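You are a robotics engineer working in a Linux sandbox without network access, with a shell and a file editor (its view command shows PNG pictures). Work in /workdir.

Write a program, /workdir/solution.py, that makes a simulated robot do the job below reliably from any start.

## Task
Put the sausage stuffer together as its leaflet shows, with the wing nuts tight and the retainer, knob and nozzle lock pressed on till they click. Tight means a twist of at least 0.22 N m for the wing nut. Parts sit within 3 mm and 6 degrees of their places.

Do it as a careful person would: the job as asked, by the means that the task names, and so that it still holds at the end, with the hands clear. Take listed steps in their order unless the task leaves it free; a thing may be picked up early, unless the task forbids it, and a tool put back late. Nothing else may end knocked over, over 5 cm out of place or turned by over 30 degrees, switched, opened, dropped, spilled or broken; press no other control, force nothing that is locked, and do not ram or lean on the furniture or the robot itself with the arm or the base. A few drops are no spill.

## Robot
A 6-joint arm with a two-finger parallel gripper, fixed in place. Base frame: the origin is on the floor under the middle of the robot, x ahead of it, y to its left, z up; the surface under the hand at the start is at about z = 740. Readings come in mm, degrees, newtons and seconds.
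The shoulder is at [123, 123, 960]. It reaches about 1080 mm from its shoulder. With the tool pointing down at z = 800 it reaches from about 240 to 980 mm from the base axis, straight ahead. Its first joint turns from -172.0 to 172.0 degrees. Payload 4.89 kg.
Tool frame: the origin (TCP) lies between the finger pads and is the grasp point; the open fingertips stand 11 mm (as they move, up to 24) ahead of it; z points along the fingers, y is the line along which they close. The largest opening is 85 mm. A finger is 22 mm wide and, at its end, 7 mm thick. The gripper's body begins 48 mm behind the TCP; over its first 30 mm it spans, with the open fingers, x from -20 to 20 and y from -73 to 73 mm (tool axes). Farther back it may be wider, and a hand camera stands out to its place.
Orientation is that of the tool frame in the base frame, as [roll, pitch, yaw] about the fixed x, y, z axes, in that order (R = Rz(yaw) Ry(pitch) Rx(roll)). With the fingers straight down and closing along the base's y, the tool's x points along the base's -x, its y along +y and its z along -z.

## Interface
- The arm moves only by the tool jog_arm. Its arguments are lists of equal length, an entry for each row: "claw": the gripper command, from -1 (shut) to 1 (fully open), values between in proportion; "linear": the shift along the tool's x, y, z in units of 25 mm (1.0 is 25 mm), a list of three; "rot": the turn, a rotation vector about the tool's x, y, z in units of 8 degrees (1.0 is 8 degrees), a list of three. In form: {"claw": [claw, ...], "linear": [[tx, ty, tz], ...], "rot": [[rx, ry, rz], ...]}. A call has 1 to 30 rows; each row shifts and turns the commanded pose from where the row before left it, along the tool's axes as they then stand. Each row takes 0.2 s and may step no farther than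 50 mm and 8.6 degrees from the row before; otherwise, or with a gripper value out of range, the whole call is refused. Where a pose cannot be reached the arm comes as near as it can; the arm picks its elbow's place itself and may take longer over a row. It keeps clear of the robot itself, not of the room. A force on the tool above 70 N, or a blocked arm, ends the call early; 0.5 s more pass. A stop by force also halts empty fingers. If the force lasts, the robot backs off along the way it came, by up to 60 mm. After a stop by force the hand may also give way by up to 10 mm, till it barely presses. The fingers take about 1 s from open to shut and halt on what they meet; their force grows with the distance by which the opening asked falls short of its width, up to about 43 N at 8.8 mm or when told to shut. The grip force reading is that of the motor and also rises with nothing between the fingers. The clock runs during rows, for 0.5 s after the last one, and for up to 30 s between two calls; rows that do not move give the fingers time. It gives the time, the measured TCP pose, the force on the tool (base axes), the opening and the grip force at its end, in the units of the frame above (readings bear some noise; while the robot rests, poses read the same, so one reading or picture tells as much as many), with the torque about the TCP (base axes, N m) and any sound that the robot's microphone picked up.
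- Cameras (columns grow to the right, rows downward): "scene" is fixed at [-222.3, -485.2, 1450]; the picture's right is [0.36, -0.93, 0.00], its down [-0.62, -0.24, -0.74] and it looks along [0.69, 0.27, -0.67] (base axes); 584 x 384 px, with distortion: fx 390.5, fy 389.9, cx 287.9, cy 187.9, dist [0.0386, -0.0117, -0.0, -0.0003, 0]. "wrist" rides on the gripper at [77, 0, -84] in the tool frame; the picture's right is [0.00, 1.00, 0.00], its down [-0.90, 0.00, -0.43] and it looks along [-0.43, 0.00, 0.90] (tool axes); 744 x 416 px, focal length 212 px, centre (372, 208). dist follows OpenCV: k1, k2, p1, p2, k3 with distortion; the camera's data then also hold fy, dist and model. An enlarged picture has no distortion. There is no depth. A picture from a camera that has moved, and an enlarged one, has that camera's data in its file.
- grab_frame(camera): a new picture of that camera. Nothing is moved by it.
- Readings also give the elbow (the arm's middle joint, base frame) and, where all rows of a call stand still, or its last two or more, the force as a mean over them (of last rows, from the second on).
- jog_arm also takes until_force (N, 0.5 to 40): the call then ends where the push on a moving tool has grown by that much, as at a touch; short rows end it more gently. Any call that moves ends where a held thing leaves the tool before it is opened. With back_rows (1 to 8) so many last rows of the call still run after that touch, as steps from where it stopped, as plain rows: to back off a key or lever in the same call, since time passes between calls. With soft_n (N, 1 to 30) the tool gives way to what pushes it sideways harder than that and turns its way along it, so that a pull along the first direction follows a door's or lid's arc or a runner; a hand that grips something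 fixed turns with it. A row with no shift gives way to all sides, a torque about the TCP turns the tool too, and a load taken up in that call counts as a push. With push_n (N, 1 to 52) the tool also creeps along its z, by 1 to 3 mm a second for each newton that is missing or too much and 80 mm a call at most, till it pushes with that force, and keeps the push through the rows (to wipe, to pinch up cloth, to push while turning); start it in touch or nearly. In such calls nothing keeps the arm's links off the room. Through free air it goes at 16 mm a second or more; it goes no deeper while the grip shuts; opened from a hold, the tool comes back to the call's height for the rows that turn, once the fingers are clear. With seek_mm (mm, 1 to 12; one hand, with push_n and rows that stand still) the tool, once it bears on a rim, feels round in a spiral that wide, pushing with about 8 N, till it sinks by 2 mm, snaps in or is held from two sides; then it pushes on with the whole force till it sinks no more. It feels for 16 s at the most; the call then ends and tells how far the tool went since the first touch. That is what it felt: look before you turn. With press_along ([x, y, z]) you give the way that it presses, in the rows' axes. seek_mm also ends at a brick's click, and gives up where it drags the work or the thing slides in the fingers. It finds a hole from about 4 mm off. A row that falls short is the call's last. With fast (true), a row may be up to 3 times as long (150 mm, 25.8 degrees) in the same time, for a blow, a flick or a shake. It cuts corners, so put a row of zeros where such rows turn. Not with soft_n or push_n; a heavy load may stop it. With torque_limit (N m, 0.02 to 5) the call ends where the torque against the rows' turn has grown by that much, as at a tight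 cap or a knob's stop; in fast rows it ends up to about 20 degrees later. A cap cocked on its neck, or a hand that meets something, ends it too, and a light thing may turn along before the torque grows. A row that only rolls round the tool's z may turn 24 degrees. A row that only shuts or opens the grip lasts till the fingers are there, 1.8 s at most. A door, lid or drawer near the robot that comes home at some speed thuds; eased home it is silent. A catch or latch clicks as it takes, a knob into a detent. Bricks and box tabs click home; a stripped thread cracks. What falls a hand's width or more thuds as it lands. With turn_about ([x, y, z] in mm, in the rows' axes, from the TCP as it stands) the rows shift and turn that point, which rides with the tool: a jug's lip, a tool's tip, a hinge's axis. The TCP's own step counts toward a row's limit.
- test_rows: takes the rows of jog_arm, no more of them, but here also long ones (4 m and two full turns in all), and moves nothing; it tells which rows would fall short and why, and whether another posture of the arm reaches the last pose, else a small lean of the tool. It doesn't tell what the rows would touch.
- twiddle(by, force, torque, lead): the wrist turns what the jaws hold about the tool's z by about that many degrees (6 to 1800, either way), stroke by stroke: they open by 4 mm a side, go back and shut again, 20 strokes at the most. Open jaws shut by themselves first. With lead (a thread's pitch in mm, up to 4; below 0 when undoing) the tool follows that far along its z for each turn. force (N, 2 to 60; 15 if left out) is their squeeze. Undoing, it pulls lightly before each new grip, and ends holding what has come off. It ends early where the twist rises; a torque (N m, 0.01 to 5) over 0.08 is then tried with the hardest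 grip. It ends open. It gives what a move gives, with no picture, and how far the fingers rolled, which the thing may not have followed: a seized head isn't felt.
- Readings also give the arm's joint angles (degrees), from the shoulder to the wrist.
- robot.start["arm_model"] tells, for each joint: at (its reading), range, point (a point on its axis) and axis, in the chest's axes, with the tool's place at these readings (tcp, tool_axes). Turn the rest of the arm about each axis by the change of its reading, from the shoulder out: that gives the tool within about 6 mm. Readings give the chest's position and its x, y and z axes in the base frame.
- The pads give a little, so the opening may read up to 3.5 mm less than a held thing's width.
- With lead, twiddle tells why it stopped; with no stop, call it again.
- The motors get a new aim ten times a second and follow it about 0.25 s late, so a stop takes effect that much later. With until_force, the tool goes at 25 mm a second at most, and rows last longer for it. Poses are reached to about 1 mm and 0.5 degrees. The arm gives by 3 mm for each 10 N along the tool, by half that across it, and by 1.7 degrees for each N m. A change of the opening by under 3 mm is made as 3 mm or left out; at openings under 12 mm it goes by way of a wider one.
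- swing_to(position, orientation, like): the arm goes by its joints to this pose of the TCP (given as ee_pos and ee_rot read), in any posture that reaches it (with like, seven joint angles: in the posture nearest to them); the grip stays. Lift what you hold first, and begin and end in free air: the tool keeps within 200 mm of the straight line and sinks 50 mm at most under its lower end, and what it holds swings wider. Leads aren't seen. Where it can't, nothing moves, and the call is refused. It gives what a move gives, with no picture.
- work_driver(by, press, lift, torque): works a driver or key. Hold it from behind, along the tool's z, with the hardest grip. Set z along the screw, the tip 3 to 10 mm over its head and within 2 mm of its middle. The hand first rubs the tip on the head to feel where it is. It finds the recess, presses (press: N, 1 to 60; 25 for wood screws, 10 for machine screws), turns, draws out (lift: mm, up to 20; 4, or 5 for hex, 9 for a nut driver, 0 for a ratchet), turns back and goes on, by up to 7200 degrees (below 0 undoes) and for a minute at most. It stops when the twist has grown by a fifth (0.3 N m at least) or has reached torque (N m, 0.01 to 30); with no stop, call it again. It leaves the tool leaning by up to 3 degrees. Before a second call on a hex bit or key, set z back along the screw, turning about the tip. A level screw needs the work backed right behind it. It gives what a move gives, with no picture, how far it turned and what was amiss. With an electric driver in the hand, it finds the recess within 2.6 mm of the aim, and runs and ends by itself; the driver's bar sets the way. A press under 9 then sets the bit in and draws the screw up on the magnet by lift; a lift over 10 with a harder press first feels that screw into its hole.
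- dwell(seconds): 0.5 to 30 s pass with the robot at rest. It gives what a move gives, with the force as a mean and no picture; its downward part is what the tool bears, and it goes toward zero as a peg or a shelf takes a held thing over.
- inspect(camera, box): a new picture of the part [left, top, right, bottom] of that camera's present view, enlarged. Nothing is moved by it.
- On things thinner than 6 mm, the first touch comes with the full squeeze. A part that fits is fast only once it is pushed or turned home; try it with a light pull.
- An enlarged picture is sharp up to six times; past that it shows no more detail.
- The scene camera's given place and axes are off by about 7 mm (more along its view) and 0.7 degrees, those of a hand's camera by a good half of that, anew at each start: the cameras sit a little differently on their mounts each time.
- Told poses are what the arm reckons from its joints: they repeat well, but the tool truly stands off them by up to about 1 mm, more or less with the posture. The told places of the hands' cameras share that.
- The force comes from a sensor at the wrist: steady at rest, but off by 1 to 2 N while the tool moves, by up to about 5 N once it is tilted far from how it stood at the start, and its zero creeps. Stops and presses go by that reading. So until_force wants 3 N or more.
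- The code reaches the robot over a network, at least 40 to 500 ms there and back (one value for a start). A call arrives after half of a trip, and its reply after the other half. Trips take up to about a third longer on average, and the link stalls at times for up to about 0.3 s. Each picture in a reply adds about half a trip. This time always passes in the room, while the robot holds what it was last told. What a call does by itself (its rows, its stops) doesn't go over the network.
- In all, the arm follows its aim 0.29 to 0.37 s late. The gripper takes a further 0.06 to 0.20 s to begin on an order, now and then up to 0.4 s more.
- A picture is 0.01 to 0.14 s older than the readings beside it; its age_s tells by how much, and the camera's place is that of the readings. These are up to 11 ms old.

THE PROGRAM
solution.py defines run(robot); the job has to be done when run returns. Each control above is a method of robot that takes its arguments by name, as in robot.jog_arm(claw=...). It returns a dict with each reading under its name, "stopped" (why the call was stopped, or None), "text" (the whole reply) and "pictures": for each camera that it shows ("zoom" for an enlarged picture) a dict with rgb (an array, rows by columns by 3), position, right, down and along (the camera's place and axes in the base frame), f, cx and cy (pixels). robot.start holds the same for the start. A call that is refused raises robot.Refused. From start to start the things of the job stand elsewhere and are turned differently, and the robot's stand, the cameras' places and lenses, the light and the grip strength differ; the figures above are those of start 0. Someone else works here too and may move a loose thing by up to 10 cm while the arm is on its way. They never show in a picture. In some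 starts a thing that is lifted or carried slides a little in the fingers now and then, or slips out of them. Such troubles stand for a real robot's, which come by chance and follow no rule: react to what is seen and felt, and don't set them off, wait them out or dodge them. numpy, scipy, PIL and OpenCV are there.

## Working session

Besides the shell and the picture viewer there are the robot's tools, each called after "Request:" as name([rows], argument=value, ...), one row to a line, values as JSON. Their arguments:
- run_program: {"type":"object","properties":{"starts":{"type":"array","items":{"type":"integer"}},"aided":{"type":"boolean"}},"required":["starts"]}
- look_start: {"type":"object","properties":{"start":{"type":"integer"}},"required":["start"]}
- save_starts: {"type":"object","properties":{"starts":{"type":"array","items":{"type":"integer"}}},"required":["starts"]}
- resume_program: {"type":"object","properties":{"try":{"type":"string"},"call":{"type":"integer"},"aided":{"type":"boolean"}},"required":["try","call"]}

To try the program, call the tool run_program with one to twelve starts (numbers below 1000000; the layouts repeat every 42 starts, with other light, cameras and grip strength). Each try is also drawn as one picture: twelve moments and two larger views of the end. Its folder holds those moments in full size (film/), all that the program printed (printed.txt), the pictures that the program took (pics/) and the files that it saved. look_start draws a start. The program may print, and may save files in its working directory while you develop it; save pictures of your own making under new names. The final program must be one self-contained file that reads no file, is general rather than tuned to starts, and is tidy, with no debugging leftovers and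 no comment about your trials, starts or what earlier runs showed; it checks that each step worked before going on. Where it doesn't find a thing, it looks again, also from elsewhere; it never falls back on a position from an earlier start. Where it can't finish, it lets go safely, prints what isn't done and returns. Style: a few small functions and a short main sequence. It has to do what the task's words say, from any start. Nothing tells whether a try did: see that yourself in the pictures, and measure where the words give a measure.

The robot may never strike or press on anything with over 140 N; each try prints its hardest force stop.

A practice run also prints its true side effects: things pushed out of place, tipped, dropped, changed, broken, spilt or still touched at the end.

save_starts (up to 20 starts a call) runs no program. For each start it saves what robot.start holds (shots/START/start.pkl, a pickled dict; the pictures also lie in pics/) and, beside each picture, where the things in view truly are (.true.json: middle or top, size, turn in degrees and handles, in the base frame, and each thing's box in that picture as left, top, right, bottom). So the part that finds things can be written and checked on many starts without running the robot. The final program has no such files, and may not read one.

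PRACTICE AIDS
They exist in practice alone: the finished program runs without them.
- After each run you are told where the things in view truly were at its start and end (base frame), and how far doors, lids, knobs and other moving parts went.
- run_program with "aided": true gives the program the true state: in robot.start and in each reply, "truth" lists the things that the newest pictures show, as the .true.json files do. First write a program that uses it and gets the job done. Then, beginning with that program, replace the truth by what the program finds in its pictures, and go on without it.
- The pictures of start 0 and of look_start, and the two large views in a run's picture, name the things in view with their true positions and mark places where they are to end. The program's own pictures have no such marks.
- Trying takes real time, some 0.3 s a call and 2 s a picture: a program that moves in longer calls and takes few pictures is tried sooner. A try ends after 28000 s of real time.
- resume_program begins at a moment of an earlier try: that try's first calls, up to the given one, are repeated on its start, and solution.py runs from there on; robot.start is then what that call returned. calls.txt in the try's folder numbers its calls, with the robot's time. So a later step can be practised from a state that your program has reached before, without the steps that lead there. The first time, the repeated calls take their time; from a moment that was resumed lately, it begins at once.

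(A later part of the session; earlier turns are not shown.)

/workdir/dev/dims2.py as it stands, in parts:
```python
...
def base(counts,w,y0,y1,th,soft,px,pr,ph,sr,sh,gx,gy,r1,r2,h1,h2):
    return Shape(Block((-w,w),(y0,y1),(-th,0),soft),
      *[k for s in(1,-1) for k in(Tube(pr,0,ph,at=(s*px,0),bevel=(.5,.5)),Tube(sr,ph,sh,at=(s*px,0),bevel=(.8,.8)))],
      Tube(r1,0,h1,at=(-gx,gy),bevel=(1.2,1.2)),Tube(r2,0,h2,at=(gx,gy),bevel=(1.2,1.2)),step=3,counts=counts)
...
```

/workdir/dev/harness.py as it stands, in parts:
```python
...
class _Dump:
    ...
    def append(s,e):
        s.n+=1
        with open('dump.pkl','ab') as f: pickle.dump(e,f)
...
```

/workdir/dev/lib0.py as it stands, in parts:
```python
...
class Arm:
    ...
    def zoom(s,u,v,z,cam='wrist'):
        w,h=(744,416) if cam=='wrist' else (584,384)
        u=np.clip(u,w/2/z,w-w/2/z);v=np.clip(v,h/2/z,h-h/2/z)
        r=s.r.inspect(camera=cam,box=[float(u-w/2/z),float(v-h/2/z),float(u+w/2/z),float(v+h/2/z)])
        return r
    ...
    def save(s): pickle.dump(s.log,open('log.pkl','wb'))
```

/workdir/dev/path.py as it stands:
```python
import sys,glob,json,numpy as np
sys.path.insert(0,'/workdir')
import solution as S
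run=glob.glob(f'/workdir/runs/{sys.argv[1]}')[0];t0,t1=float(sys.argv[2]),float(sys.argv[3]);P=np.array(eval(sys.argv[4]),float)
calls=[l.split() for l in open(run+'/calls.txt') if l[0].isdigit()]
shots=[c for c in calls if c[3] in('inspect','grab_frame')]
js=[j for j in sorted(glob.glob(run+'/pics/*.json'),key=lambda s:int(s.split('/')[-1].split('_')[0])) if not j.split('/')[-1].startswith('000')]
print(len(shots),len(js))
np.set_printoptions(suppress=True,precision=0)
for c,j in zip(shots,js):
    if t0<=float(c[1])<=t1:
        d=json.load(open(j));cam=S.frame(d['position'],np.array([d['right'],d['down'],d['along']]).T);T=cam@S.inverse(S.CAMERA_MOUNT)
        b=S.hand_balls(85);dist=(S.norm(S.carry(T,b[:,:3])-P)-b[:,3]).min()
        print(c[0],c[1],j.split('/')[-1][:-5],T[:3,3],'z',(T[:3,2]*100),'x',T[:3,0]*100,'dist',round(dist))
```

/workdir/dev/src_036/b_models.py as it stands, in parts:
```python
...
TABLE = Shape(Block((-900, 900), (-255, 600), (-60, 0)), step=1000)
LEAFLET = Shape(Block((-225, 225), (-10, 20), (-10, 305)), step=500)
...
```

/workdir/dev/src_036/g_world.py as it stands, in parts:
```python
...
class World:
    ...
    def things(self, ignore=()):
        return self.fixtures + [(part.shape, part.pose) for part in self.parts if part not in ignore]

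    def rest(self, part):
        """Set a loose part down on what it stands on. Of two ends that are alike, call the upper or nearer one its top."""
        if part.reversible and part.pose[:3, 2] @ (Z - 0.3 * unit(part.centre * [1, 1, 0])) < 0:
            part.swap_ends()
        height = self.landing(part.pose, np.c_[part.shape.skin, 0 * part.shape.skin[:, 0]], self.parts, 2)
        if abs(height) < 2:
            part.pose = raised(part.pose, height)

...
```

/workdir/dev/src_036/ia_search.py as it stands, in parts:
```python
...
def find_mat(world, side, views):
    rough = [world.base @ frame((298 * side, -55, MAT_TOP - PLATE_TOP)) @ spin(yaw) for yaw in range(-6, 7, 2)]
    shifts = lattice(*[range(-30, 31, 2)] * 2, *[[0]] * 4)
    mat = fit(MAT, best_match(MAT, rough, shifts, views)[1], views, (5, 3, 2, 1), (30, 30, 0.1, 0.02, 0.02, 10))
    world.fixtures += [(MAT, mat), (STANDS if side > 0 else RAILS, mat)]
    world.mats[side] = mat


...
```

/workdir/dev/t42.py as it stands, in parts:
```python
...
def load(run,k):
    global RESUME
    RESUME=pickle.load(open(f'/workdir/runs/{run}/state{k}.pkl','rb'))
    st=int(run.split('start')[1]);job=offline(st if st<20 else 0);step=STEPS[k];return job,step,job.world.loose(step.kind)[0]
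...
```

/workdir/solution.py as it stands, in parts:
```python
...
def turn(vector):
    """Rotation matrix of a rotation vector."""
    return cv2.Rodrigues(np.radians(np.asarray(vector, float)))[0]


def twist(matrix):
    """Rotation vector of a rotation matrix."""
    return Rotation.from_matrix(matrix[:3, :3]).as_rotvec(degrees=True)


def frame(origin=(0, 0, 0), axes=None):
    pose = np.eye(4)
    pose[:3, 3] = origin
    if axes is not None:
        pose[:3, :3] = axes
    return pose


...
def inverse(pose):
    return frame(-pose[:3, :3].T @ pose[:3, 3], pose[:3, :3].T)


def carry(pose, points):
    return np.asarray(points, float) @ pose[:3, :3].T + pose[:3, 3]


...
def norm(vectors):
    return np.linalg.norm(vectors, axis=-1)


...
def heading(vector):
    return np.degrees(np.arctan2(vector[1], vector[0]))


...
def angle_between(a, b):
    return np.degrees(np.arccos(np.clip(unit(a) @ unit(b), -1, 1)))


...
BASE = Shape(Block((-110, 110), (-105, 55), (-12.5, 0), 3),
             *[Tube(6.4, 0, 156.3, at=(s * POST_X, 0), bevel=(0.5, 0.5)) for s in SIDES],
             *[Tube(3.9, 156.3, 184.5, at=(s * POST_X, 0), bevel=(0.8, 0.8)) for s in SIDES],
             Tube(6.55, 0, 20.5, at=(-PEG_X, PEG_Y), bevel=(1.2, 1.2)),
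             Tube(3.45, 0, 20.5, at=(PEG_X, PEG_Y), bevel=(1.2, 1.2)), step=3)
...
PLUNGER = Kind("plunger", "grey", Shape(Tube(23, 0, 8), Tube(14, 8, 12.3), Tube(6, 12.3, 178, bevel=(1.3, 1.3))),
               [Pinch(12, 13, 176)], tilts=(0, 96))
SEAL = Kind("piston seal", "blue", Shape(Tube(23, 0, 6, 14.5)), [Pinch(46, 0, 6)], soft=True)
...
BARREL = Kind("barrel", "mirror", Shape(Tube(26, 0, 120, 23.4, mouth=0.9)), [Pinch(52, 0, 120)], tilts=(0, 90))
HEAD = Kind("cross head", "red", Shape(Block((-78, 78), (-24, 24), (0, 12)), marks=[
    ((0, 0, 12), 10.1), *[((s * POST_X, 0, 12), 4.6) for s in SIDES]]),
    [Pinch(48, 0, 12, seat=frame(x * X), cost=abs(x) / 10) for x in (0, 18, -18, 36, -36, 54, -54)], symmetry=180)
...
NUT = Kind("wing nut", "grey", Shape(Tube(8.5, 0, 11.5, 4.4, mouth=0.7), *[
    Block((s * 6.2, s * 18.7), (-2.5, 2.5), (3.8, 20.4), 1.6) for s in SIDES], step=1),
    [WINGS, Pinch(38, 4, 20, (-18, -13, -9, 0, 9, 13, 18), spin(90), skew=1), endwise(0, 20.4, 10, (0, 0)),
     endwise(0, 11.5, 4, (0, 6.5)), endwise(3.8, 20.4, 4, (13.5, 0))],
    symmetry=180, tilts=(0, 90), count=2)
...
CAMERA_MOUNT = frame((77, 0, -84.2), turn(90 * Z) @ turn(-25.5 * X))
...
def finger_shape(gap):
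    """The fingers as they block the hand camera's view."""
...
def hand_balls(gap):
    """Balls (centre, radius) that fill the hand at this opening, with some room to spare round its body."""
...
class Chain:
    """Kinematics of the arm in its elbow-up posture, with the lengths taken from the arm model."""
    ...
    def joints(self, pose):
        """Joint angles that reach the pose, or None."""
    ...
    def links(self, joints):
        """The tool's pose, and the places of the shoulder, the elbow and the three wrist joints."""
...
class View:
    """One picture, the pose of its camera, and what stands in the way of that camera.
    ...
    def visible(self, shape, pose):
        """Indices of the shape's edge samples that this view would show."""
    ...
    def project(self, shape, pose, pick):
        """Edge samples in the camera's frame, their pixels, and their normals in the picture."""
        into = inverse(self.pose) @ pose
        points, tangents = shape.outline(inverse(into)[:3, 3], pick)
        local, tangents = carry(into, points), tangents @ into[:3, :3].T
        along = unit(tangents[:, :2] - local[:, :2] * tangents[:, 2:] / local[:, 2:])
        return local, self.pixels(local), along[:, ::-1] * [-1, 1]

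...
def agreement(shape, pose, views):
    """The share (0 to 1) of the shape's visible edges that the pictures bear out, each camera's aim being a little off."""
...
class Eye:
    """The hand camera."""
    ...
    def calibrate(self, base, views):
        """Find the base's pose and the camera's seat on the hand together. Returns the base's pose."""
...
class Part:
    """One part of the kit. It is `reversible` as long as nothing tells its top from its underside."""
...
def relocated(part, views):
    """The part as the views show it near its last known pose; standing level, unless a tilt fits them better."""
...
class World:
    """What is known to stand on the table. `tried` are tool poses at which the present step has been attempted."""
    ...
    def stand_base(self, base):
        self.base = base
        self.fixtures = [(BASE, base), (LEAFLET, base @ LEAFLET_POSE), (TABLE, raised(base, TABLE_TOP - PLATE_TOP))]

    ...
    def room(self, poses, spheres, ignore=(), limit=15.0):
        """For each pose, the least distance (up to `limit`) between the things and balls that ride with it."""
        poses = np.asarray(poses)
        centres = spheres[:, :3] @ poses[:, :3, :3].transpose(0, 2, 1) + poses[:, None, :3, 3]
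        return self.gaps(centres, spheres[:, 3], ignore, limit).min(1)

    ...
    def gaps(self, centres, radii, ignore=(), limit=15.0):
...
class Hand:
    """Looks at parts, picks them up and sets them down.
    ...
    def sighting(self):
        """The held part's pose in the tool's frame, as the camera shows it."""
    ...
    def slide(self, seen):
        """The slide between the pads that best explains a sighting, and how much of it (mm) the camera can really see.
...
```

```bash
cd /workdir/dev; cat > t50.py <<'E'
import sys,glob,json,pickle,numpy as np
sys.path.insert(0,'/workdir')
from solution import *
np.set_printoptions(suppress=True,precision=0,linewidth=200)
st=pickle.load(open('/workdir/shots/32/start.pkl','rb'))
def tool(n):
    d=json.load(open(f'/workdir/runs/036_start32/pics/{n}_zoom.json'));return frame(d['position'],Rotation.from_matrix(np.array([d['right'],d['down'],d['along']]).T).as_matrix())@inverse(CAMERA_MOUNT)
ch=Chain(st)
w=World();base=frame((699.5,-346,755.3),turn(-135*Z));w.stand_base(base)
for k,p in ((HEAD,(0,0,157)),(BARREL,(0,0,37)),(PLUNGER,(0,0,37)),(NUT,(62,0,172)),(NUT,(-62,0,172))): w.parts.append(Part(k,base@frame(p)))
a,b=tool(1492),tool(1529)
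ja,jb=ch.joints(a),ch.joints(b);print(ja,jb)
for s in np.linspace(0,1,17):
    j=ja+(jb-ja)*s;T,pl=ch.links(j);pl=pl[1:]
    c=np.vstack([np.linspace(p,q,5) for p,q in zip(pl,pl[1:])])
    print(j,T[:3,3],pl[1:].ravel(),'links',w.gaps(c,62,limit=200).min().round(),'hand',w.room([T],hand_balls(85),limit=100).round())
E
python3 t50.py
```

```text
[-16.  74.  17.  64. 105. 153.] [-31.  48.  99. 184.  58. -35.]
[-16.  74.  17.  64. 105. 153.] [ 835. -145.  816.] [ 830. -218. 1070.  867.  -89. 1070.  953. -113. 1025.] links 97.0 hand [62.]
[-17.  72.  22.  72. 102. 141.] [ 848. -149.  801.] [ 822. -229. 1058.  861. -101. 1058.  949. -127. 1019.] links 80.0 hand [43.]
[-18.  71.  27.  79.  99. 129.] [ 859. -154.  787.] [ 812. -240. 1046.  853. -112. 1046.  943. -141. 1014.] links 62.0 hand [27.]
[-19.  69.  32.  87.  96. 118.] [ 869. -158.  776.] [ 801. -249. 1034.  843. -122. 1034.  935. -153. 1008.] links 43.0 hand [15.]
[-20.  67.  38.  94.  93. 106.] [ 878. -162.  766.] [ 787. -258. 1022.  832. -132. 1022.  924. -164. 1003.] links 24.0 hand [7.]
[-20.  66.  43. 102.  90.  94.] [ 885. -166.  758.] [ 772. -266. 1010.  818. -140. 1010.  912. -175.  999.] links 7.0 hand [2.]
[-21.  64.  48. 109.  87.  82.] [ 891. -169.  753.] [ 755. -272.  999.  804. -148.  999.  897. -184.  994.] links -8.0 hand [-0.]
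[-22.  63.  53. 117.  84.  71.] [ 894. -172.  750.] [ 736. -278.  988.  787. -154.  988.  880. -192.  990.] links -17.0 hand [-4.]
[-23.  61.  58. 124.  81.  59.] [ 896. -174.  749.] [ 716. -282.  977.  769. -159.  977.  861. -199.  987.] links -19.0 hand [-10.]
[-24.  59.  63. 132.  78.  47.] [ 895. -176.  750.] [ 695. -286.  967.  750. -163.  967.  840. -204.  984.] links -14.0 hand [-13.]
[-25.  58.  68. 139.  75.  36.] [ 893. -176.  754.] [ 673. -288.  958.  729. -166.  958.  817. -208.  981.] links -12.0 hand [-13.]
[-26.  56.  73. 147.  73.  24.] [ 887. -175.  759.] [ 649. -288.  949.  708. -168.  949.  793. -210.  979.] links -4.0 hand [-10.]
[-27.  54.  79. 154.  70.  12.] [ 880. -173.  767.] [ 624. -288.  942.  685. -168.  942.  767. -210.  978.] links 11.0 hand [-4.]
[-28.  53.  84. 162.  67.   0.] [ 870. -170.  777.] [ 598. -285.  934.  661. -167.  934.  740. -209.  977.] links 22.0 hand [6.]
[-29.  51.  89. 169.  64. -11.] [ 857. -165.  788.] [ 571. -282.  928.  636. -165.  928.  712. -207.  977.] links 27.0 hand [21.]
[-30.  49.  94. 177.  61. -23.] [ 842. -158.  802.] [ 543. -277.  923.  610. -161.  923.  682. -202.  978.] links 43.0 hand [40.]
[-31.  48.  99. 184.  58. -35.] [ 825. -149.  816.] [ 515. -271.  918.  583. -156.  918.  652. -196.  979.] links 66.0 hand [41.]
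```

View /workdir/dev/m.png

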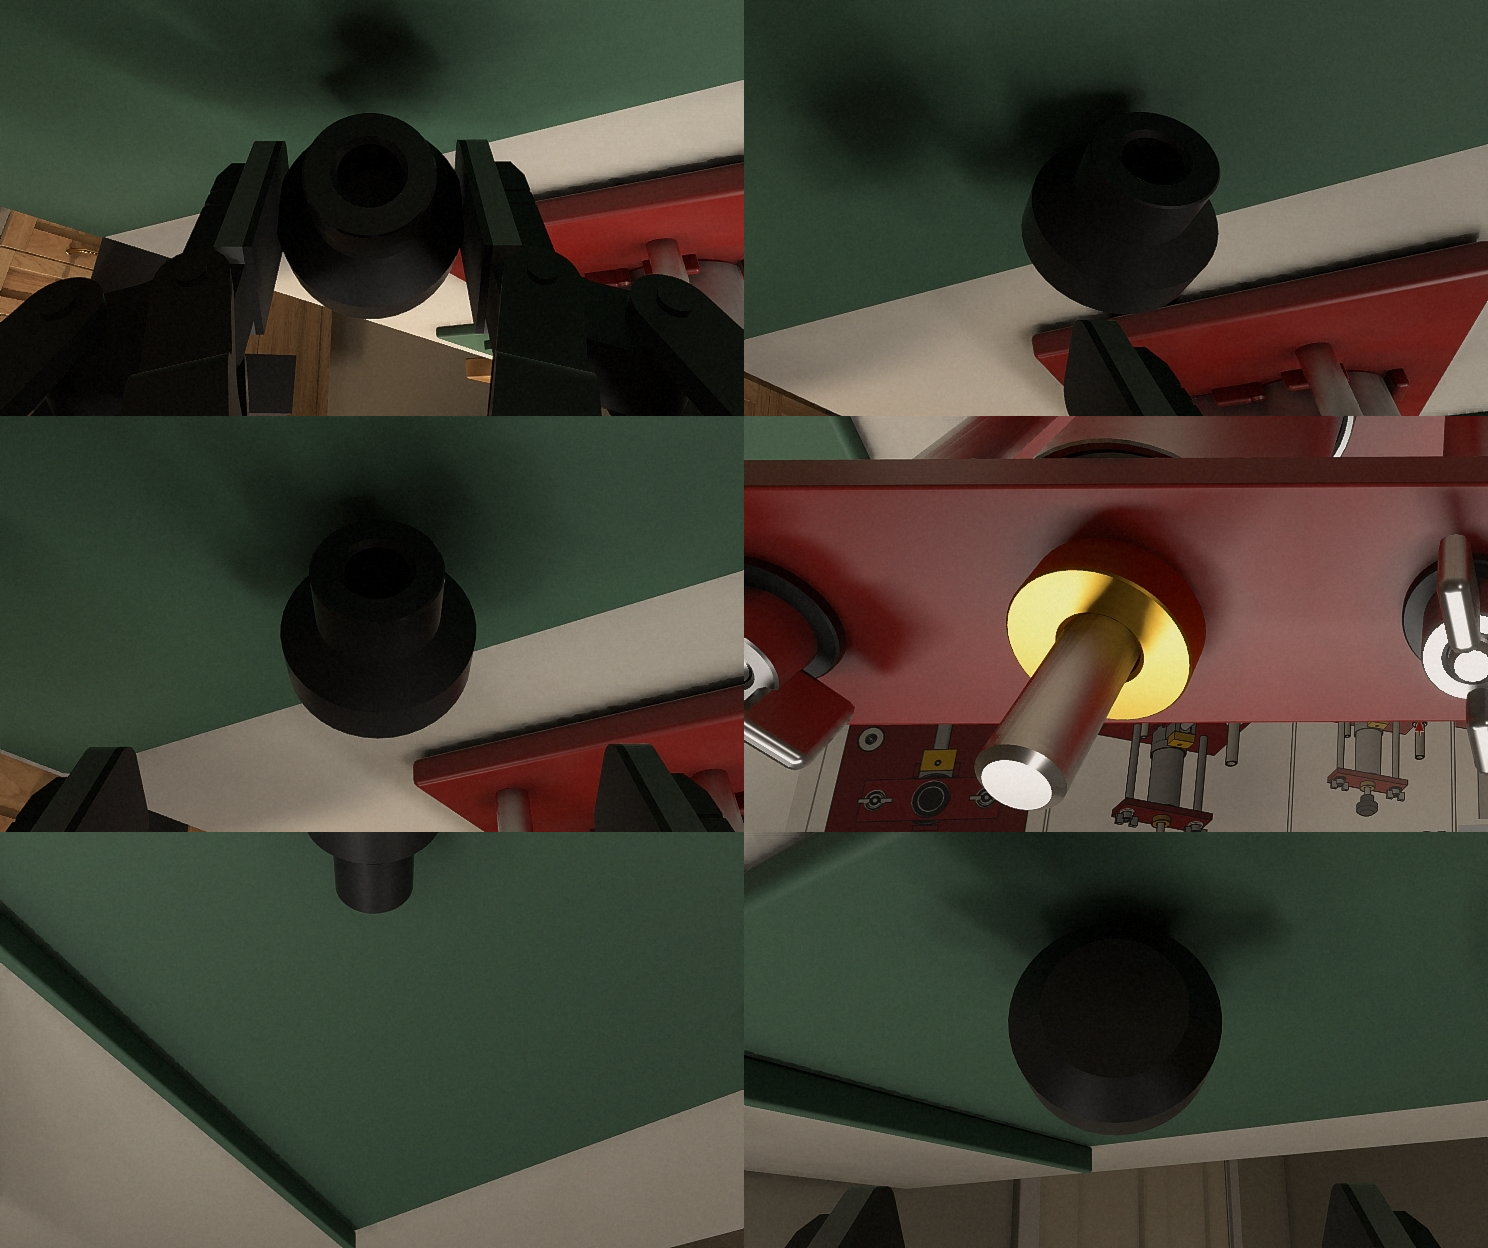

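```bash
cd /workdir/dev; python3 path.py 036_start35 380 900 788,-24,761 | cut -c1-90
```

```text
348 348
226 383.1 257_zoom [1030.  -91.  915.] z [ 38. -14. -91.] x [-86.  31. -41.] dist 231
232 392.1 263_zoom [1032.  -91.  914.] z [ 38. -14. -91.] x [-86.  31. -41.] dist 231
236 397.1 267_zoom [1032.  -91.  928.] z [ 38. -14. -91.] x [-86.  31. -41.] dist 243
239 403.9 271_zoom [ 694. -347.  984.] z [ 39. -10. -91.] x [-88.  23. -41.] dist 356
254 429.5 287_zoom [ 708. -288. 1011.] z [ 39. -10. -91.] x [-88.  23. -41.] dist 328
257 433.3 290_zoom [ 678. -404. 1010.] z [ 39. -10. -91.] x [-88.  23. -41.] dist 419
260 436.9 293_zoom [ 693. -346. 1010.] z [ 39. -10. -91.] x [-88.  23. -41.] dist 371
270 454.5 304_zoom [794.  35. 823.] z [ 71. -21. -67.] x [-65.  18. -74.] dist 50
273 458.2 307_zoom [762. -80. 823.] z [ 71. -21. -67.] x [-65.  18. -74.] dist 49
276 461.7 310_zoom [778. -23. 822.] z [ 71. -21. -67.] x [-65.  18. -74.] dist 63
279 466.9 313_zoom [778. -21. 782.] z [ 70. -26. -67.] x [-63.  23. -74.] dist 43
286 478.4 321_zoom [779. -22. 781.] z [ 70. -26. -67.] x [-63.  23. -74.] dist 43
298 498.2 334_zoom [ 756. -320.  990.] z [ 19. -19. -96.] x [-68.  68. -26.] dist 336
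301 502.0 337_zoom [ 671. -406.  990.] z [ 19. -19. -96.] x [-68.  68. -26.] dist 413
304 505.7 340_zoom [ 714. -363.  951.] z [ 19. -19. -96.] x [-68.  68. -26.] dist 349
314 523.5 351_zoom [827.  20. 821.] z [ 48. -57. -67.] x [-42.  52. -74.] dist 47
317 527.1 354_zoom [735. -56. 821.] z [ 48. -57. -67.] x [-42.  52. -74.] dist 48
320 530.6 357_zoom [781. -18. 821.] z [ 48. -57. -67.] x [-42.  52. -74.] dist 62
323 535.8 360_zoom [781. -18. 781.] z [ 47. -58. -67.] x [-42.  52. -75.] dist 42
333 551.6 371_zoom [781. -18. 781.] z [ 47. -58. -67.] x [-42.  52. -75.] dist 42
345 571.5 383_zoom [ 757. -321.  989.] z [ 18. -18. -97.] x [-68.  68. -26.] dist 336
348 575.3 386_zoom [ 672. -406.  989.] z [ 18. -18. -97.] x [-69.  68. -26.] dist 413
351 579.0 389_zoom [ 714. -363.  950.] z [ 18. -18. -97.] x [-68.  68. -26.] dist 349
361 597.4 400_zoom [811.  31. 817.] z [ 73. -54. -41.] x [-33.  24. -91.] dist 44
364 601.0 403_zoom [740. -65. 816.] z [ 73. -54. -41.] x [-33.  24. -91.] dist 45
367 604.5 406_zoom [776. -17. 816.] z [ 73. -54. -41.] x [-33.  24. -91.] dist 59
370 610.0 409_zoom [775. -17. 777.] z [ 76. -51. -40.] x [-33.  23. -92.] dist 42
379 623.6 419_zoom [774. -17. 777.] z [ 76. -51. -41.] x [-33.  23. -91.] dist 42
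383 628.6 423_zoom [775. -17. 792.] z [ 76. -51. -41.] x [-34.  23. -91.] dist 46
386 634.2 426_zoom [ 691. -335. 1006.] z [ 46. -79. -40.] x [-20.  35. -91.] dist 307
397 668.7 438_zoom [ 743. -303.  994.] z [ 46. -79. -40.] x [-20.  35. -92.] dist 259
400 672.4 441_zoom [ 639. -364.  995.] z [ 46. -79. -41.] x [-20.  35. -91.] dist 346
403 676.0 444_zoom [ 690. -333.  967.] z [ 46. -79. -41.] x [-20.  35. -91.] dist 283
409 686.3 451_zoom [ 753. -319.  994.] z [ 19. -18. -97.] x [-68.  68. -26.] dist 338
412 690.3 454_zoom [ 669. -404.  990.] z [ 18. -18. -97.] x [-68.  68. -26.] dist 413
415 694.1 457_zoom [ 711. -361.  958.] z [ 19. -18. -97.] x [-68.  68. -26.] dist 353
420 706.6 462_zoom [ 885. -220. 1001.] z [ 34. -60. -72.] x [-36.  63. -69.] dist 251
426 715.3 468_zoom [ 937. -190.  897.] z [ 34. -60. -72.] x [-36.  63. -69.] dist 160
429 719.6 471_zoom [ 834. -249.  816.] z [ 34. -60. -72.] x [-36.  63. -69.] dist 111
432 723.1 475_zoom [ 885. -219.  817.] z [ 34. -60. -72.] x [-36.  63. -69.] dist 94
435 731.5 478_zoom [ 883. -219.  792.] z [ 47. -58. -67.] x [-42.  52. -74.] dist 77
445 747.7 488_zoom [ 884. -219.  774.] z [ 47. -58. -67.] x [-42.  52. -74.] dist 72
449 752.7 492_zoom [ 884. -219.  788.] z [ 47. -58. -67.] x [-42.  52. -74.] dist 76
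452 757.9 495_zoom [ 693. -341. 1011.] z [ 53. -52. -67.] x [-47.  47. -75.] dist 360
471 804.8 516_zoom [ 734. -299.  997.] z [ 53. -52. -67.] x [-47.  47. -75.] dist 310
474 808.5 519_zoom [ 650. -383.  997.] z [ 53. -52. -67.] x [-47.  47. -74.] dist 390
477 812.1 522_zoom [ 692. -341.  965.] z [ 53. -52. -67.] x [-47.  47. -75.] dist 328
497 860.5 543_zoom [ 985. -163.  999.] z [ 22. -35. -91.] x [ 49. -77.  41.] dist 316
503 869.5 549_zoom [ 935. -195.  909.] z [ 22. -35. -91.] x [ 49. -77.  41.] dist 244
506 873.2 552_zoom [ 985. -163.  909.] z [ 22. -35. -91.] x [ 49. -77.  41.] dist 256
509 879.9 555_zoom [ 984. -163.  858.] z [ 25. -32. -91.] x [ 57. -71.  41.] dist 215
517 891.9 564_zoom [ 984. -162.  858.] z [ 25. -32. -91.] x [ 57. -71.  41.] dist 215
521 896.8 568_zoom [ 983. -161.  885.] z [ 25. -32. -91.] x [ 57. -71.  41.] dist 234
```

```bash
cd /workdir/dev; cat > pm.py <<'E'
import sys,glob
from PIL import Image,ImageDraw
run=glob.glob(f'/workdir/runs/{sys.argv[1]}')[0];ns=sys.argv[2].split(',');c=int(sys.argv[3]) if len(sys.argv)>3 else 3
w=1500//c;h=w*416//744
W=Image.new('RGB',(w*c,h*((len(ns)+c-1)//c)))
for i,n in enumerate(ns):
    im=Image.open(glob.glob(f'{run}/pics/{int(n):03d}_*.png')[0]).resize((w,h),Image.LANCZOS);ImageDraw.Draw(im).text((3,3),n,fill='yellow');W.paste(im,((i%c)*w,(i//c)*h))
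W.save('/workdir/dev/m.png')
E
python3 pm.py 036_start35 313,321,354,360,371,403,409,419,423,426,441,454
```

```text
(no output)
```

View /workdir/dev/m.png

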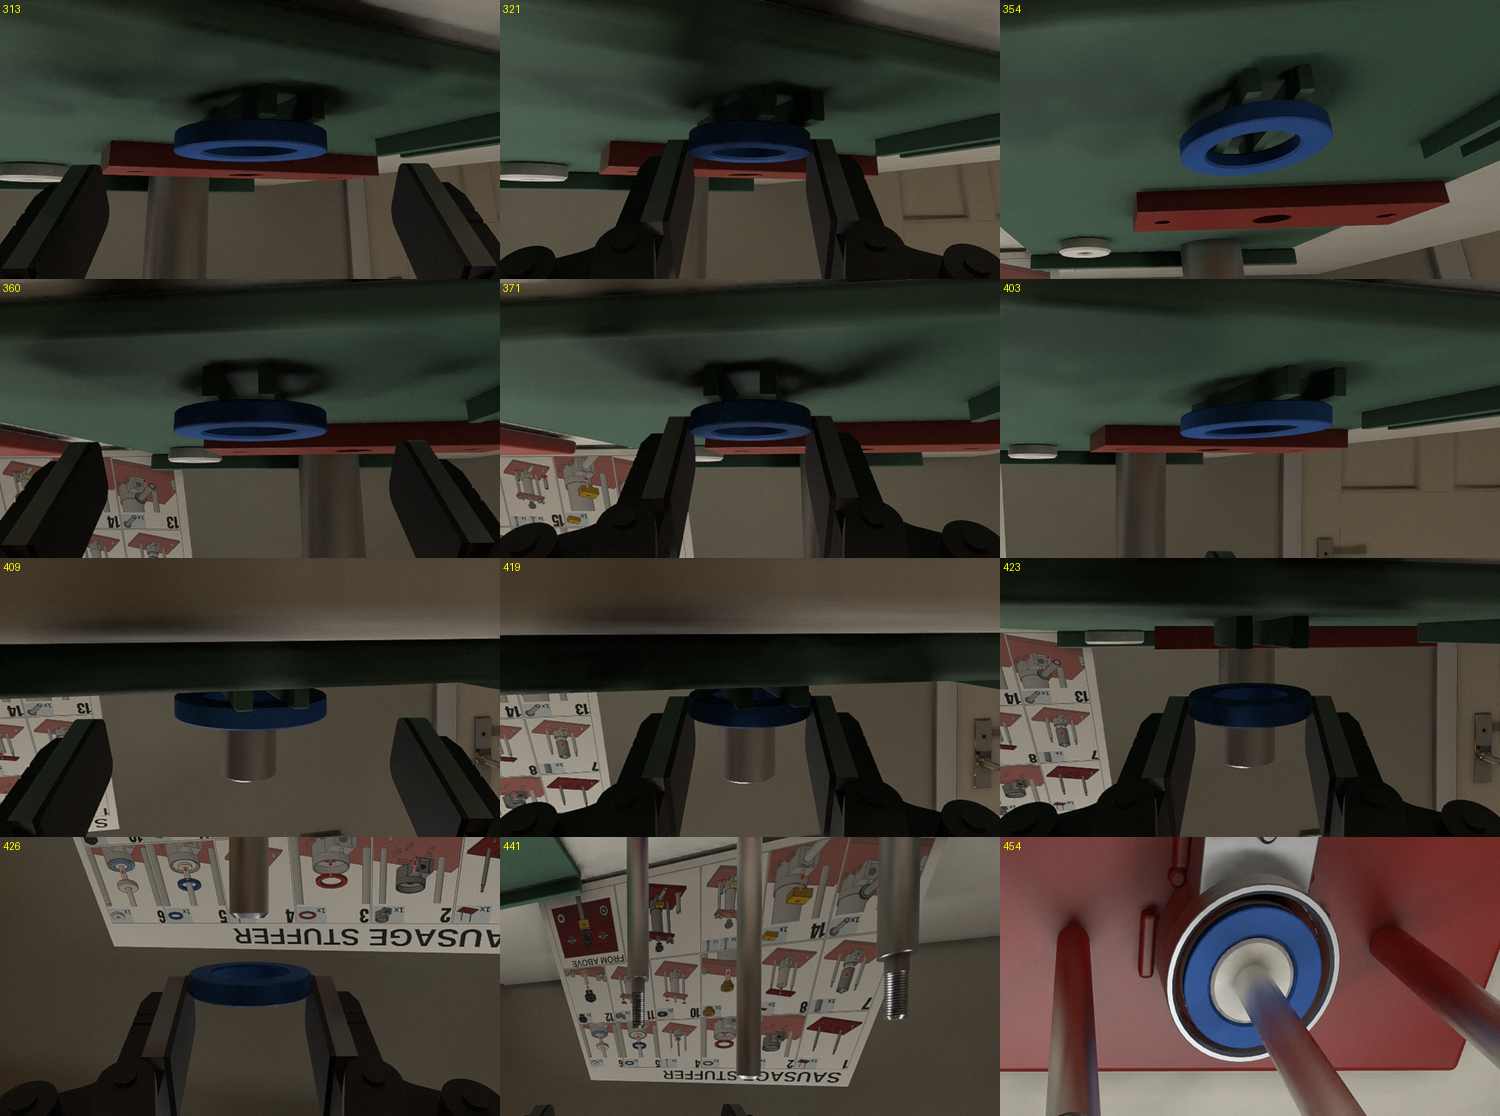

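```bash
cd /workdir/dev; cat > rp.py <<'E'
"""offline replay helpers for un-aided runs"""
import sys,glob,json,pickle,numpy as np,types
sys.path.insert(0,'/workdir')
from solution import *
from PIL import Image
np.set_printoptions(suppress=True,precision=1,linewidth=200)
class Replay:
    def __init__(s,run,base_xy,yaw=-135):
        s.run=glob.glob(f'/workdir/runs/{run}')[0];s.mount=CAMERA_MOUNT
        s.nums=sorted(int(j.split('/')[-1].split('_')[0]) for j in glob.glob(s.run+'/pics/*zoom.json'))
        base=frame((*base_xy,755.3),turn(yaw*Z));views=[s.view(n,carry(base,(0,-25,70))) for n in s.nums[:7]]
        e=types.SimpleNamespace(mount=CAMERA_MOUNT);s.base=Eye.calibrate(e,base,views);s.mount=e.mount
        print('base',s.base[:3,3],agreement(BASE,s.base,views))
    def pic(s,n):
        d=json.load(open(f'{s.run}/pics/{n:03d}_zoom.json'));d['rgb']=np.array(Image.open(f'{s.run}/pics/{n:03d}_zoom.png').convert('RGB'));return d
    def tool(s,n):
        d=s.pic(n);return frame(d['position'],Rotation.from_matrix(np.array([d['right'],d['down'],d['along']]).T).as_matrix())@inverse(CAMERA_MOUNT)
    def view(s,n,target,gap=85,blockers=()):
        T=s.tool(n);return View(s.pic(n),T,s.mount,[(finger_shape(gap),T),*blockers],norm(carry(inverse(T@s.mount),target)))
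def draw(view,shape,poses):
    im=view.rgb.copy()
    for pose,col in zip(poses,[(255,255,0),(255,0,255),(0,255,255),(0,255,0)]):
        k=view.visible(shape,pose)
        if len(k):
            for p in view.project(shape,pose,k)[1]: cv2.circle(im,tuple(np.round(p).astype(int).clip(-1e4,1e4).astype(int).tolist()),1,col,-1)
    return im
def sheet(ims,c=2,name='m.png'):
    w=1488//c;h=w*416//744
    W=Image.new('RGB',(w*c,h*((len(ims)+c-1)//c)))
    for i,im in enumerate(ims): W.paste(Image.fromarray(im).resize((w,h),Image.LANCZOS),((i%c)*w,(i//c)*h))
    W.save('/workdir/dev/'+name)
E
cat > t51.py <<'E'
from rp import *
R=Replay('036_start35',(699.5,-346.5));ims=[]
for loc,g in (((304,307,310),321),((351,354,357),371),((400,403,406),419)):
    part=Part(SEAL,frame((788,-24,758)));seen=relocated(part,[R.view(n,part.centre) for n in loc]);print(seen.score,seen.centre,angle_between(seen.pose[:3,2],Z))
    T=R.tool(g);hold=inverse(T)@seen.pose
    y=T[:3,1];pose=frame(seen.pose[:3,3],turn((heading(y)-90)*Z));hold=inverse(T)@pose;hold[1,3]=0
    for gap in (35.5,36.5,37.5):
        part=Part(SEAL,T@hold);v=R.view(g,part.centre,gap)
        h=types.SimpleNamespace(arm=types.SimpleNamespace(load=part,gap=gap,pose=T,reading={'finger_force':20}),plan=types.SimpleNamespace(width=46),sight=hold,picture=lambda p:v,eye=types.SimpleNamespace(mount=R.mount))
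        s=Hand.sighting(h);sl,e=Hand.slide(h,s);print(g,gap,'seen',carry(s,part.shape.centre)-carry(hold,part.shape.centre),twist(s@inverse(hold)),'extent',round(e,1),agreement(part.shape,T@s,[v]))
    ims.append(draw(v,part.shape,[T@hold,T@s]))
sheet(ims)
E
OMP_NUM_THREADS=1 python3 t51.py
```

```text
base [ 698.6 -347.2  754.8] 0.9006703667165268
0.8709854208806466 [787.3 -25.  760.5] 0.00012103126045294052
321 35.5 seen [-0.3 -0.1 -0.3] [-0.9 -0.4 -0.1] extent 0.5 0.8377497599033986
321 36.5 seen [-1.1 -0.1  0.9] [-0.7 -0.5  0.1] extent 0.6 0.8678113483366067
321 37.5 seen [-2.  -0.1  2.2] [-0.7 -0.5  0.2] extent 0.6 0.873240864430528
0.9151410983044685 [787.8 -25.3 760.5] 0.00012039722100044636
371 35.5 seen [-0.4  0.2 -0. ] [ 1.3 -0.3  1.1] extent 0.4 0.8657029428865228
371 36.5 seen [-1.1  0.2  1. ] [ 0.8 -0.4  0.5] extent 0.4 0.8753593326546252
371 37.5 seen [-1.8  0.2  2.1] [ 0.9 -0.4  0.6] extent 0.5 0.8848273510905518
0.927170831345974 [787.6 -25.5 760.8] 0.00013507173993690898
419 35.5 seen [-0.9  0.   0.8] [ 4.5 -1.4  1.5] extent 0.7 0.6456296669585364
419 36.5 seen [-1.6  0.2  1.9] [ 2.4 -1.2  0.8] extent 0.6 0.6406648813736164
419 37.5 seen [-3.4  0.1  4.5] [ 1.2 -0.8  0.5] extent 0.5 0.7160444332676082
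```

View /workdir/dev/m.png

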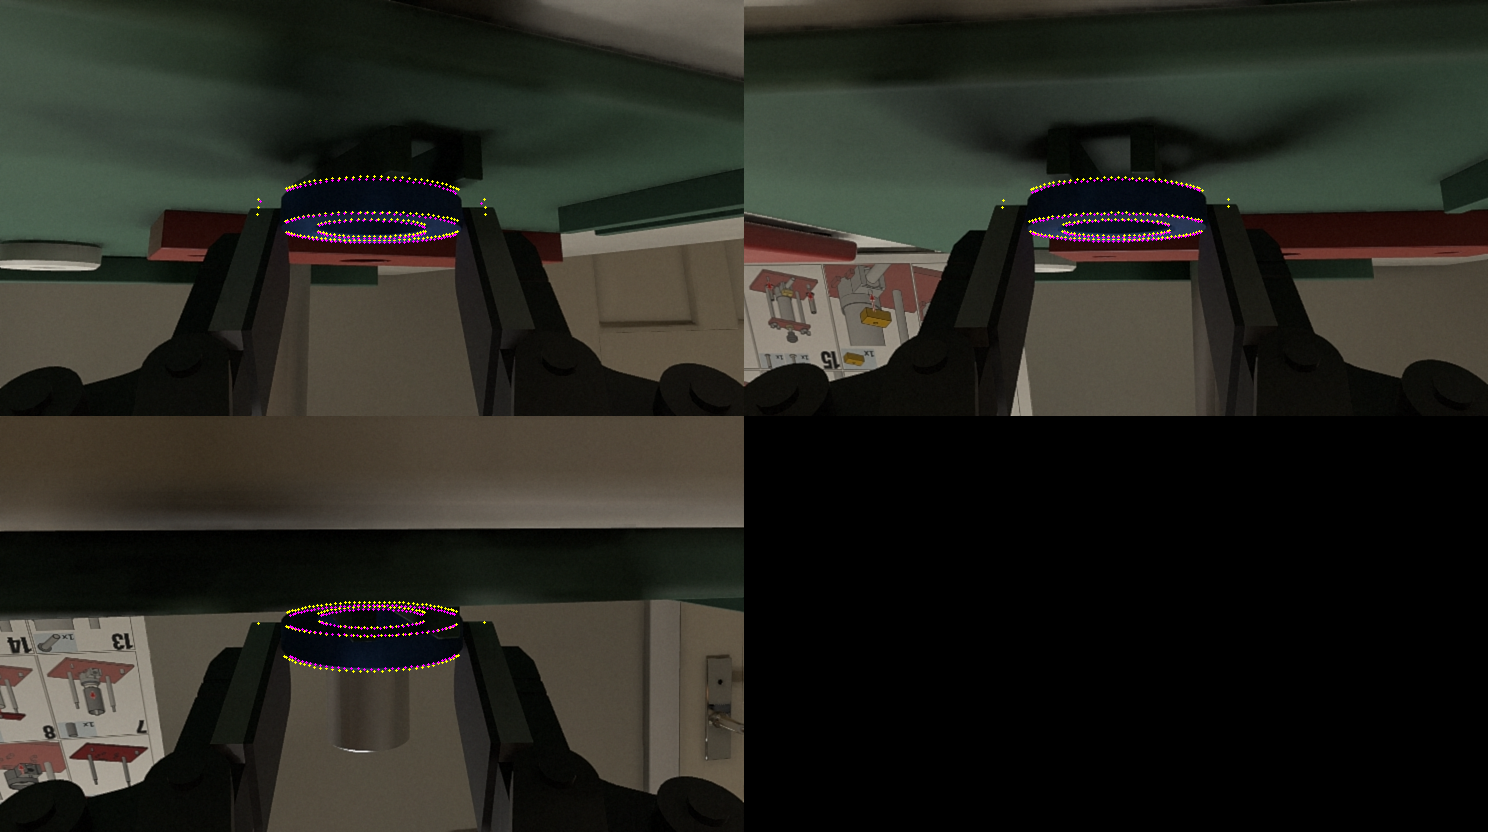

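```bash
cd /workdir/dev; cat > t51.py <<'E'
from rp import *
R=Replay('036_start35',(699.5,-346.5));ims=[]
w=World();w.stand_base(R.base)
views=[R.view(n,R.tool(n)[:3,3]-300*Z) for n in R.nums[7:31]]
find_mat(w,-1,views);print(carry(inverse(R.base),w.mats[-1][:3,3]),heading(w.mats[-1][:3,0]))
bl=[t for t in w.things() if t[0] not in (TABLE,LEAFLET)]
for loc,g in (((304,307,310),321),((351,354,357),371)):
    part=Part(SEAL,frame((788,-24,758)));seen=relocated(part,[R.view(n,part.centre,85,bl) for n in loc]);print(seen.score,seen.centre,angle_between(seen.pose[:3,2],Z))
    w.parts=[seen];w.rest(seen);print(seen.centre)
    T=R.tool(g);hold=inverse(T)@seen.pose
    y=T[:3,1];pose=frame(seen.pose[:3,3],turn((heading(y)-90)*Z));hold=inverse(T)@pose;hold[1,3]=0
    for gap in (33,34,35,35.5,36,36.5,37,38,39,40):
        part=Part(SEAL,T@hold);v=R.view(g,part.centre,gap,bl)
        h=types.SimpleNamespace(arm=types.SimpleNamespace(load=part,gap=gap,pose=T,reading={'finger_force':20}),plan=types.SimpleNamespace(width=46),sight=hold,picture=lambda p:v,eye=types.SimpleNamespace(mount=R.mount))
        s=Hand.sighting(h);sl,e=Hand.slide(h,s);print(g,gap,'seen',carry(s,part.shape.centre)-carry(hold,part.shape.centre),twist(s@inverse(hold)),'extent',round(e,1),agreement(part.shape,T@s,[v]))
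        if e>2: ims.append(draw(v,part.shape,[T@hold,T@s]))
if ims: sheet(ims[:6])
E
OMP_NUM_THREADS=1 python3 t51.py; grep -h -A1 "at pick" ../runs/034*/printed.txt | grep -B1 "watch.*gap 3[3-9]" | grep watch | head -20
```

```text
base [ 698.6 -347.2  754.8] 0.9006703667165268
[-290.   -50.    -5.9] -135.07667365546314
0.8709854208806466 [787.3 -25.  760.5] 0.00012103126045294052
[787.3 -25.  759.5]
321 33 seen [ 0.2 -1.  -1.6] [1.3 1.6 1. ] extent 1.2 0.7411289225700636
321 34 seen [-0.3 -1.3 -0.9] [2.  1.6 1.1] extent 1.2 0.7392060200380551
321 35 seen [-0.9 -0.7 -0.2] [0.9 1.2 0.9] extent 1.2 0.7339705180847782
321 35.5 seen [-1.4 -0.2  0.4] [-0.5  1.2  0. ] extent 1.2 0.7383386833065679
321 36 seen [-1.5 -0.1  0.5] [-0.4  1.2  0.3] extent 1.2 0.7312476155348122
321 36.5 seen [-1.3  0.   0.4] [0.3 1.3 1.1] extent 1.3 0.7438999998493719
321 37 seen [-2.2 -0.2  1.7] [-0.3  1.2  0.2] extent 1.3 0.7400977785938553
321 38 seen [-0.4  0.8 -0.9] [1.3 1.4 1.4] extent 1.2 0.741477514527696
321 39 seen [ 0.4  1.6 -1.8] [ 1.2  0.9 -0.5] extent 0.9 0.631087925992698
321 40 seen [ 1.9  1.3 -3.4] [ 2.3  1.3 -1.3] extent 0.7 0.6449825558399792
0.9151410983044685 [787.8 -25.3 760.5] 0.00012039722100044636
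[787.8 -25.3 759.5]
371 33 seen [-0.2  0.2 -1.1] [1.3 1.2 1. ] extent 1.1 0.8102297244776535
371 34 seen [-6.5 -0.4 -0.3] [ 0.3  4.5 -0.3] extent 6.8 0.8795180722891566
371 35 seen [-6.7 -0.8 -0. ] [ 0.4  4.5 -0.2] extent 6.8 0.8734939759036144
371 35.5 seen [-1.4  0.2 -0.3] [ 1.6 -0.4  1.4] extent 1.4 0.8736828482313745
371 36 seen [-1.7  0.2  0.2] [ 1.3 -0.4  1. ] extent 1.4 0.8740215456985325
371 36.5 seen [-6.8 -1.2  0.1] [ 0.4  4.5 -0.3] extent 6.8 0.8614457831325302
371 37 seen [-2.1 -0.   1.7] [1.  1.1 0.4] extent 1.1 0.8043954968878201
371 38 seen [-3.3  0.2  2.6] [ 0.9 -0.5  0.6] extent 1.5 0.8857142857142857
371 39 seen [ 0.  -1.6 -1.2] [-0.4  1.2  0. ] extent 1.0 0.7204305860240244
371 40 seen [-5.3  0.1  5.4] [ 0.5 -0.6  0.1] extent 1.7 0.8870056497175142
  #35 watch [0.86 0.67] [-2.7 -0.3  2.9 -0.1  1.2  0.2] gap 36.3 3.1 TRUE-est [0.3 0.2 1. ] tilt 0/0
  #99 watch [0.94 0.89] [-0.2 -0.1  0.1 -0.1  0.4 -0.1] gap 38.1 34.1 TRUE-est [ 0.  -0.1  0.1] tilt 90/91
  #110 watch [0.92 0.87] [-2.3  0.1  2.4  1.3  1.7  3. ] gap 37.6 34.5 TRUE-est [-0.5 -0.3  0.2] tilt 90/94
  #117 watch [0.89 0.84] [-1.7 -0.4  2.5 -0.3  0.7 -0.8] gap 38.1 34.6 TRUE-est [-0.5 -0.5  0.1] tilt 90/92
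  #136 watch [0.86 0.83] [ 0.2 -0.1  0.9 -0.1  1.  -0.5] gap 38.1 34.2 TRUE-est [ 0.  -0.3 -0.9] tilt 129/128
  #154 watch [0.91 0.86] [ 0.5 -0.4 -0.4 -0.7  1.5  0.5] gap 38.1 34.2 TRUE-est [ 0.2 -0.1 -0.4] tilt 90/90
  #184 watch [0.9  0.85] [-1.4 -0.4  0.1  0.2  0.4 -0.1] gap 38.1 34.2 unseen
  #28 watch [0.86 0.57] [-1.8  0.5  1.7  0.2  1.3 -0.2] gap 35.1 4.5 TRUE-est [ 0.6 -0.6  0.6] tilt 0/0
  #81 watch [0.91 0.78] [-1.3 -0.2  2.2 -1.2 -0.3 -1.3] gap 38.1 25.2 TRUE-est [-0.3  0.1 -0.4] tilt 90/91
  #105 watch [0.96 0.88] [ 0.3 -0.  -0.9 -0.1 -2.7 -0.3] gap 38.1 24.9 TRUE-est [-0.3  0.2 -0.3] tilt 90/90
  #135 watch [0.9  0.85] [-0.3  0.3 -0.1 -0.3 -0.7  0.1] gap 38.1 25.2 unseen
  #28 watch [0.92 0.68] [-1.8  0.1  1.1 -0.  -0.2  0. ] gap 36.3 3.2 TRUE-est [0.8 0.3 0.9] tilt 0/0
  #83 watch [0.82 0.87] [ 0.8  0.5 -1.8 -1.1 -0.5  1.3] gap 38.5 30.7 TRUE-est [-0.2  0.3 -0.5] tilt 90/92
  #98 watch [0.82 0.86] [  0.7   0.1  -2.1  -1.5 -10.3   1.2] gap 38.1 30.8 TRUE-est [0.5 1.6 0.8] tilt 90/100
  #134 watch [0.89 0.84] [-0.9  0.   0.5  0.2 -0.3 -0.1] gap 38.1 30.7 unseen
  #145 watch [0.89 0.84] [-0.9 -0.   0.3  0.  -0.3 -0. ] gap 38.1 30.6 unseen
  #150 watch [0.89 0.84] [-0.7  0.   0.1 -0.  -0.2  0. ] gap 38.1 30.4 unseen
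  #30 watch [0.85 0.75] [-1.1 -0.1  0.4 -0.3 -0.2  0.4] gap 35.7 3.5 TRUE-est [1.  0.2 0.5] tilt 0/0
  #85 watch [0.91 0.88] [-1.1 -0.   1.1  1.2 -0.5  1.6] gap 38.4 27.6 TRUE-est [ 0.3 -0.6  0.3] tilt 90/91
  #100 watch [0.93 0.88] [-2.5 -0.1  3.2 -1.   0.  -1.4] gap 37.5 26.8 TRUE-est [-0.7  0.1 -0.1] tilt 90/92
```

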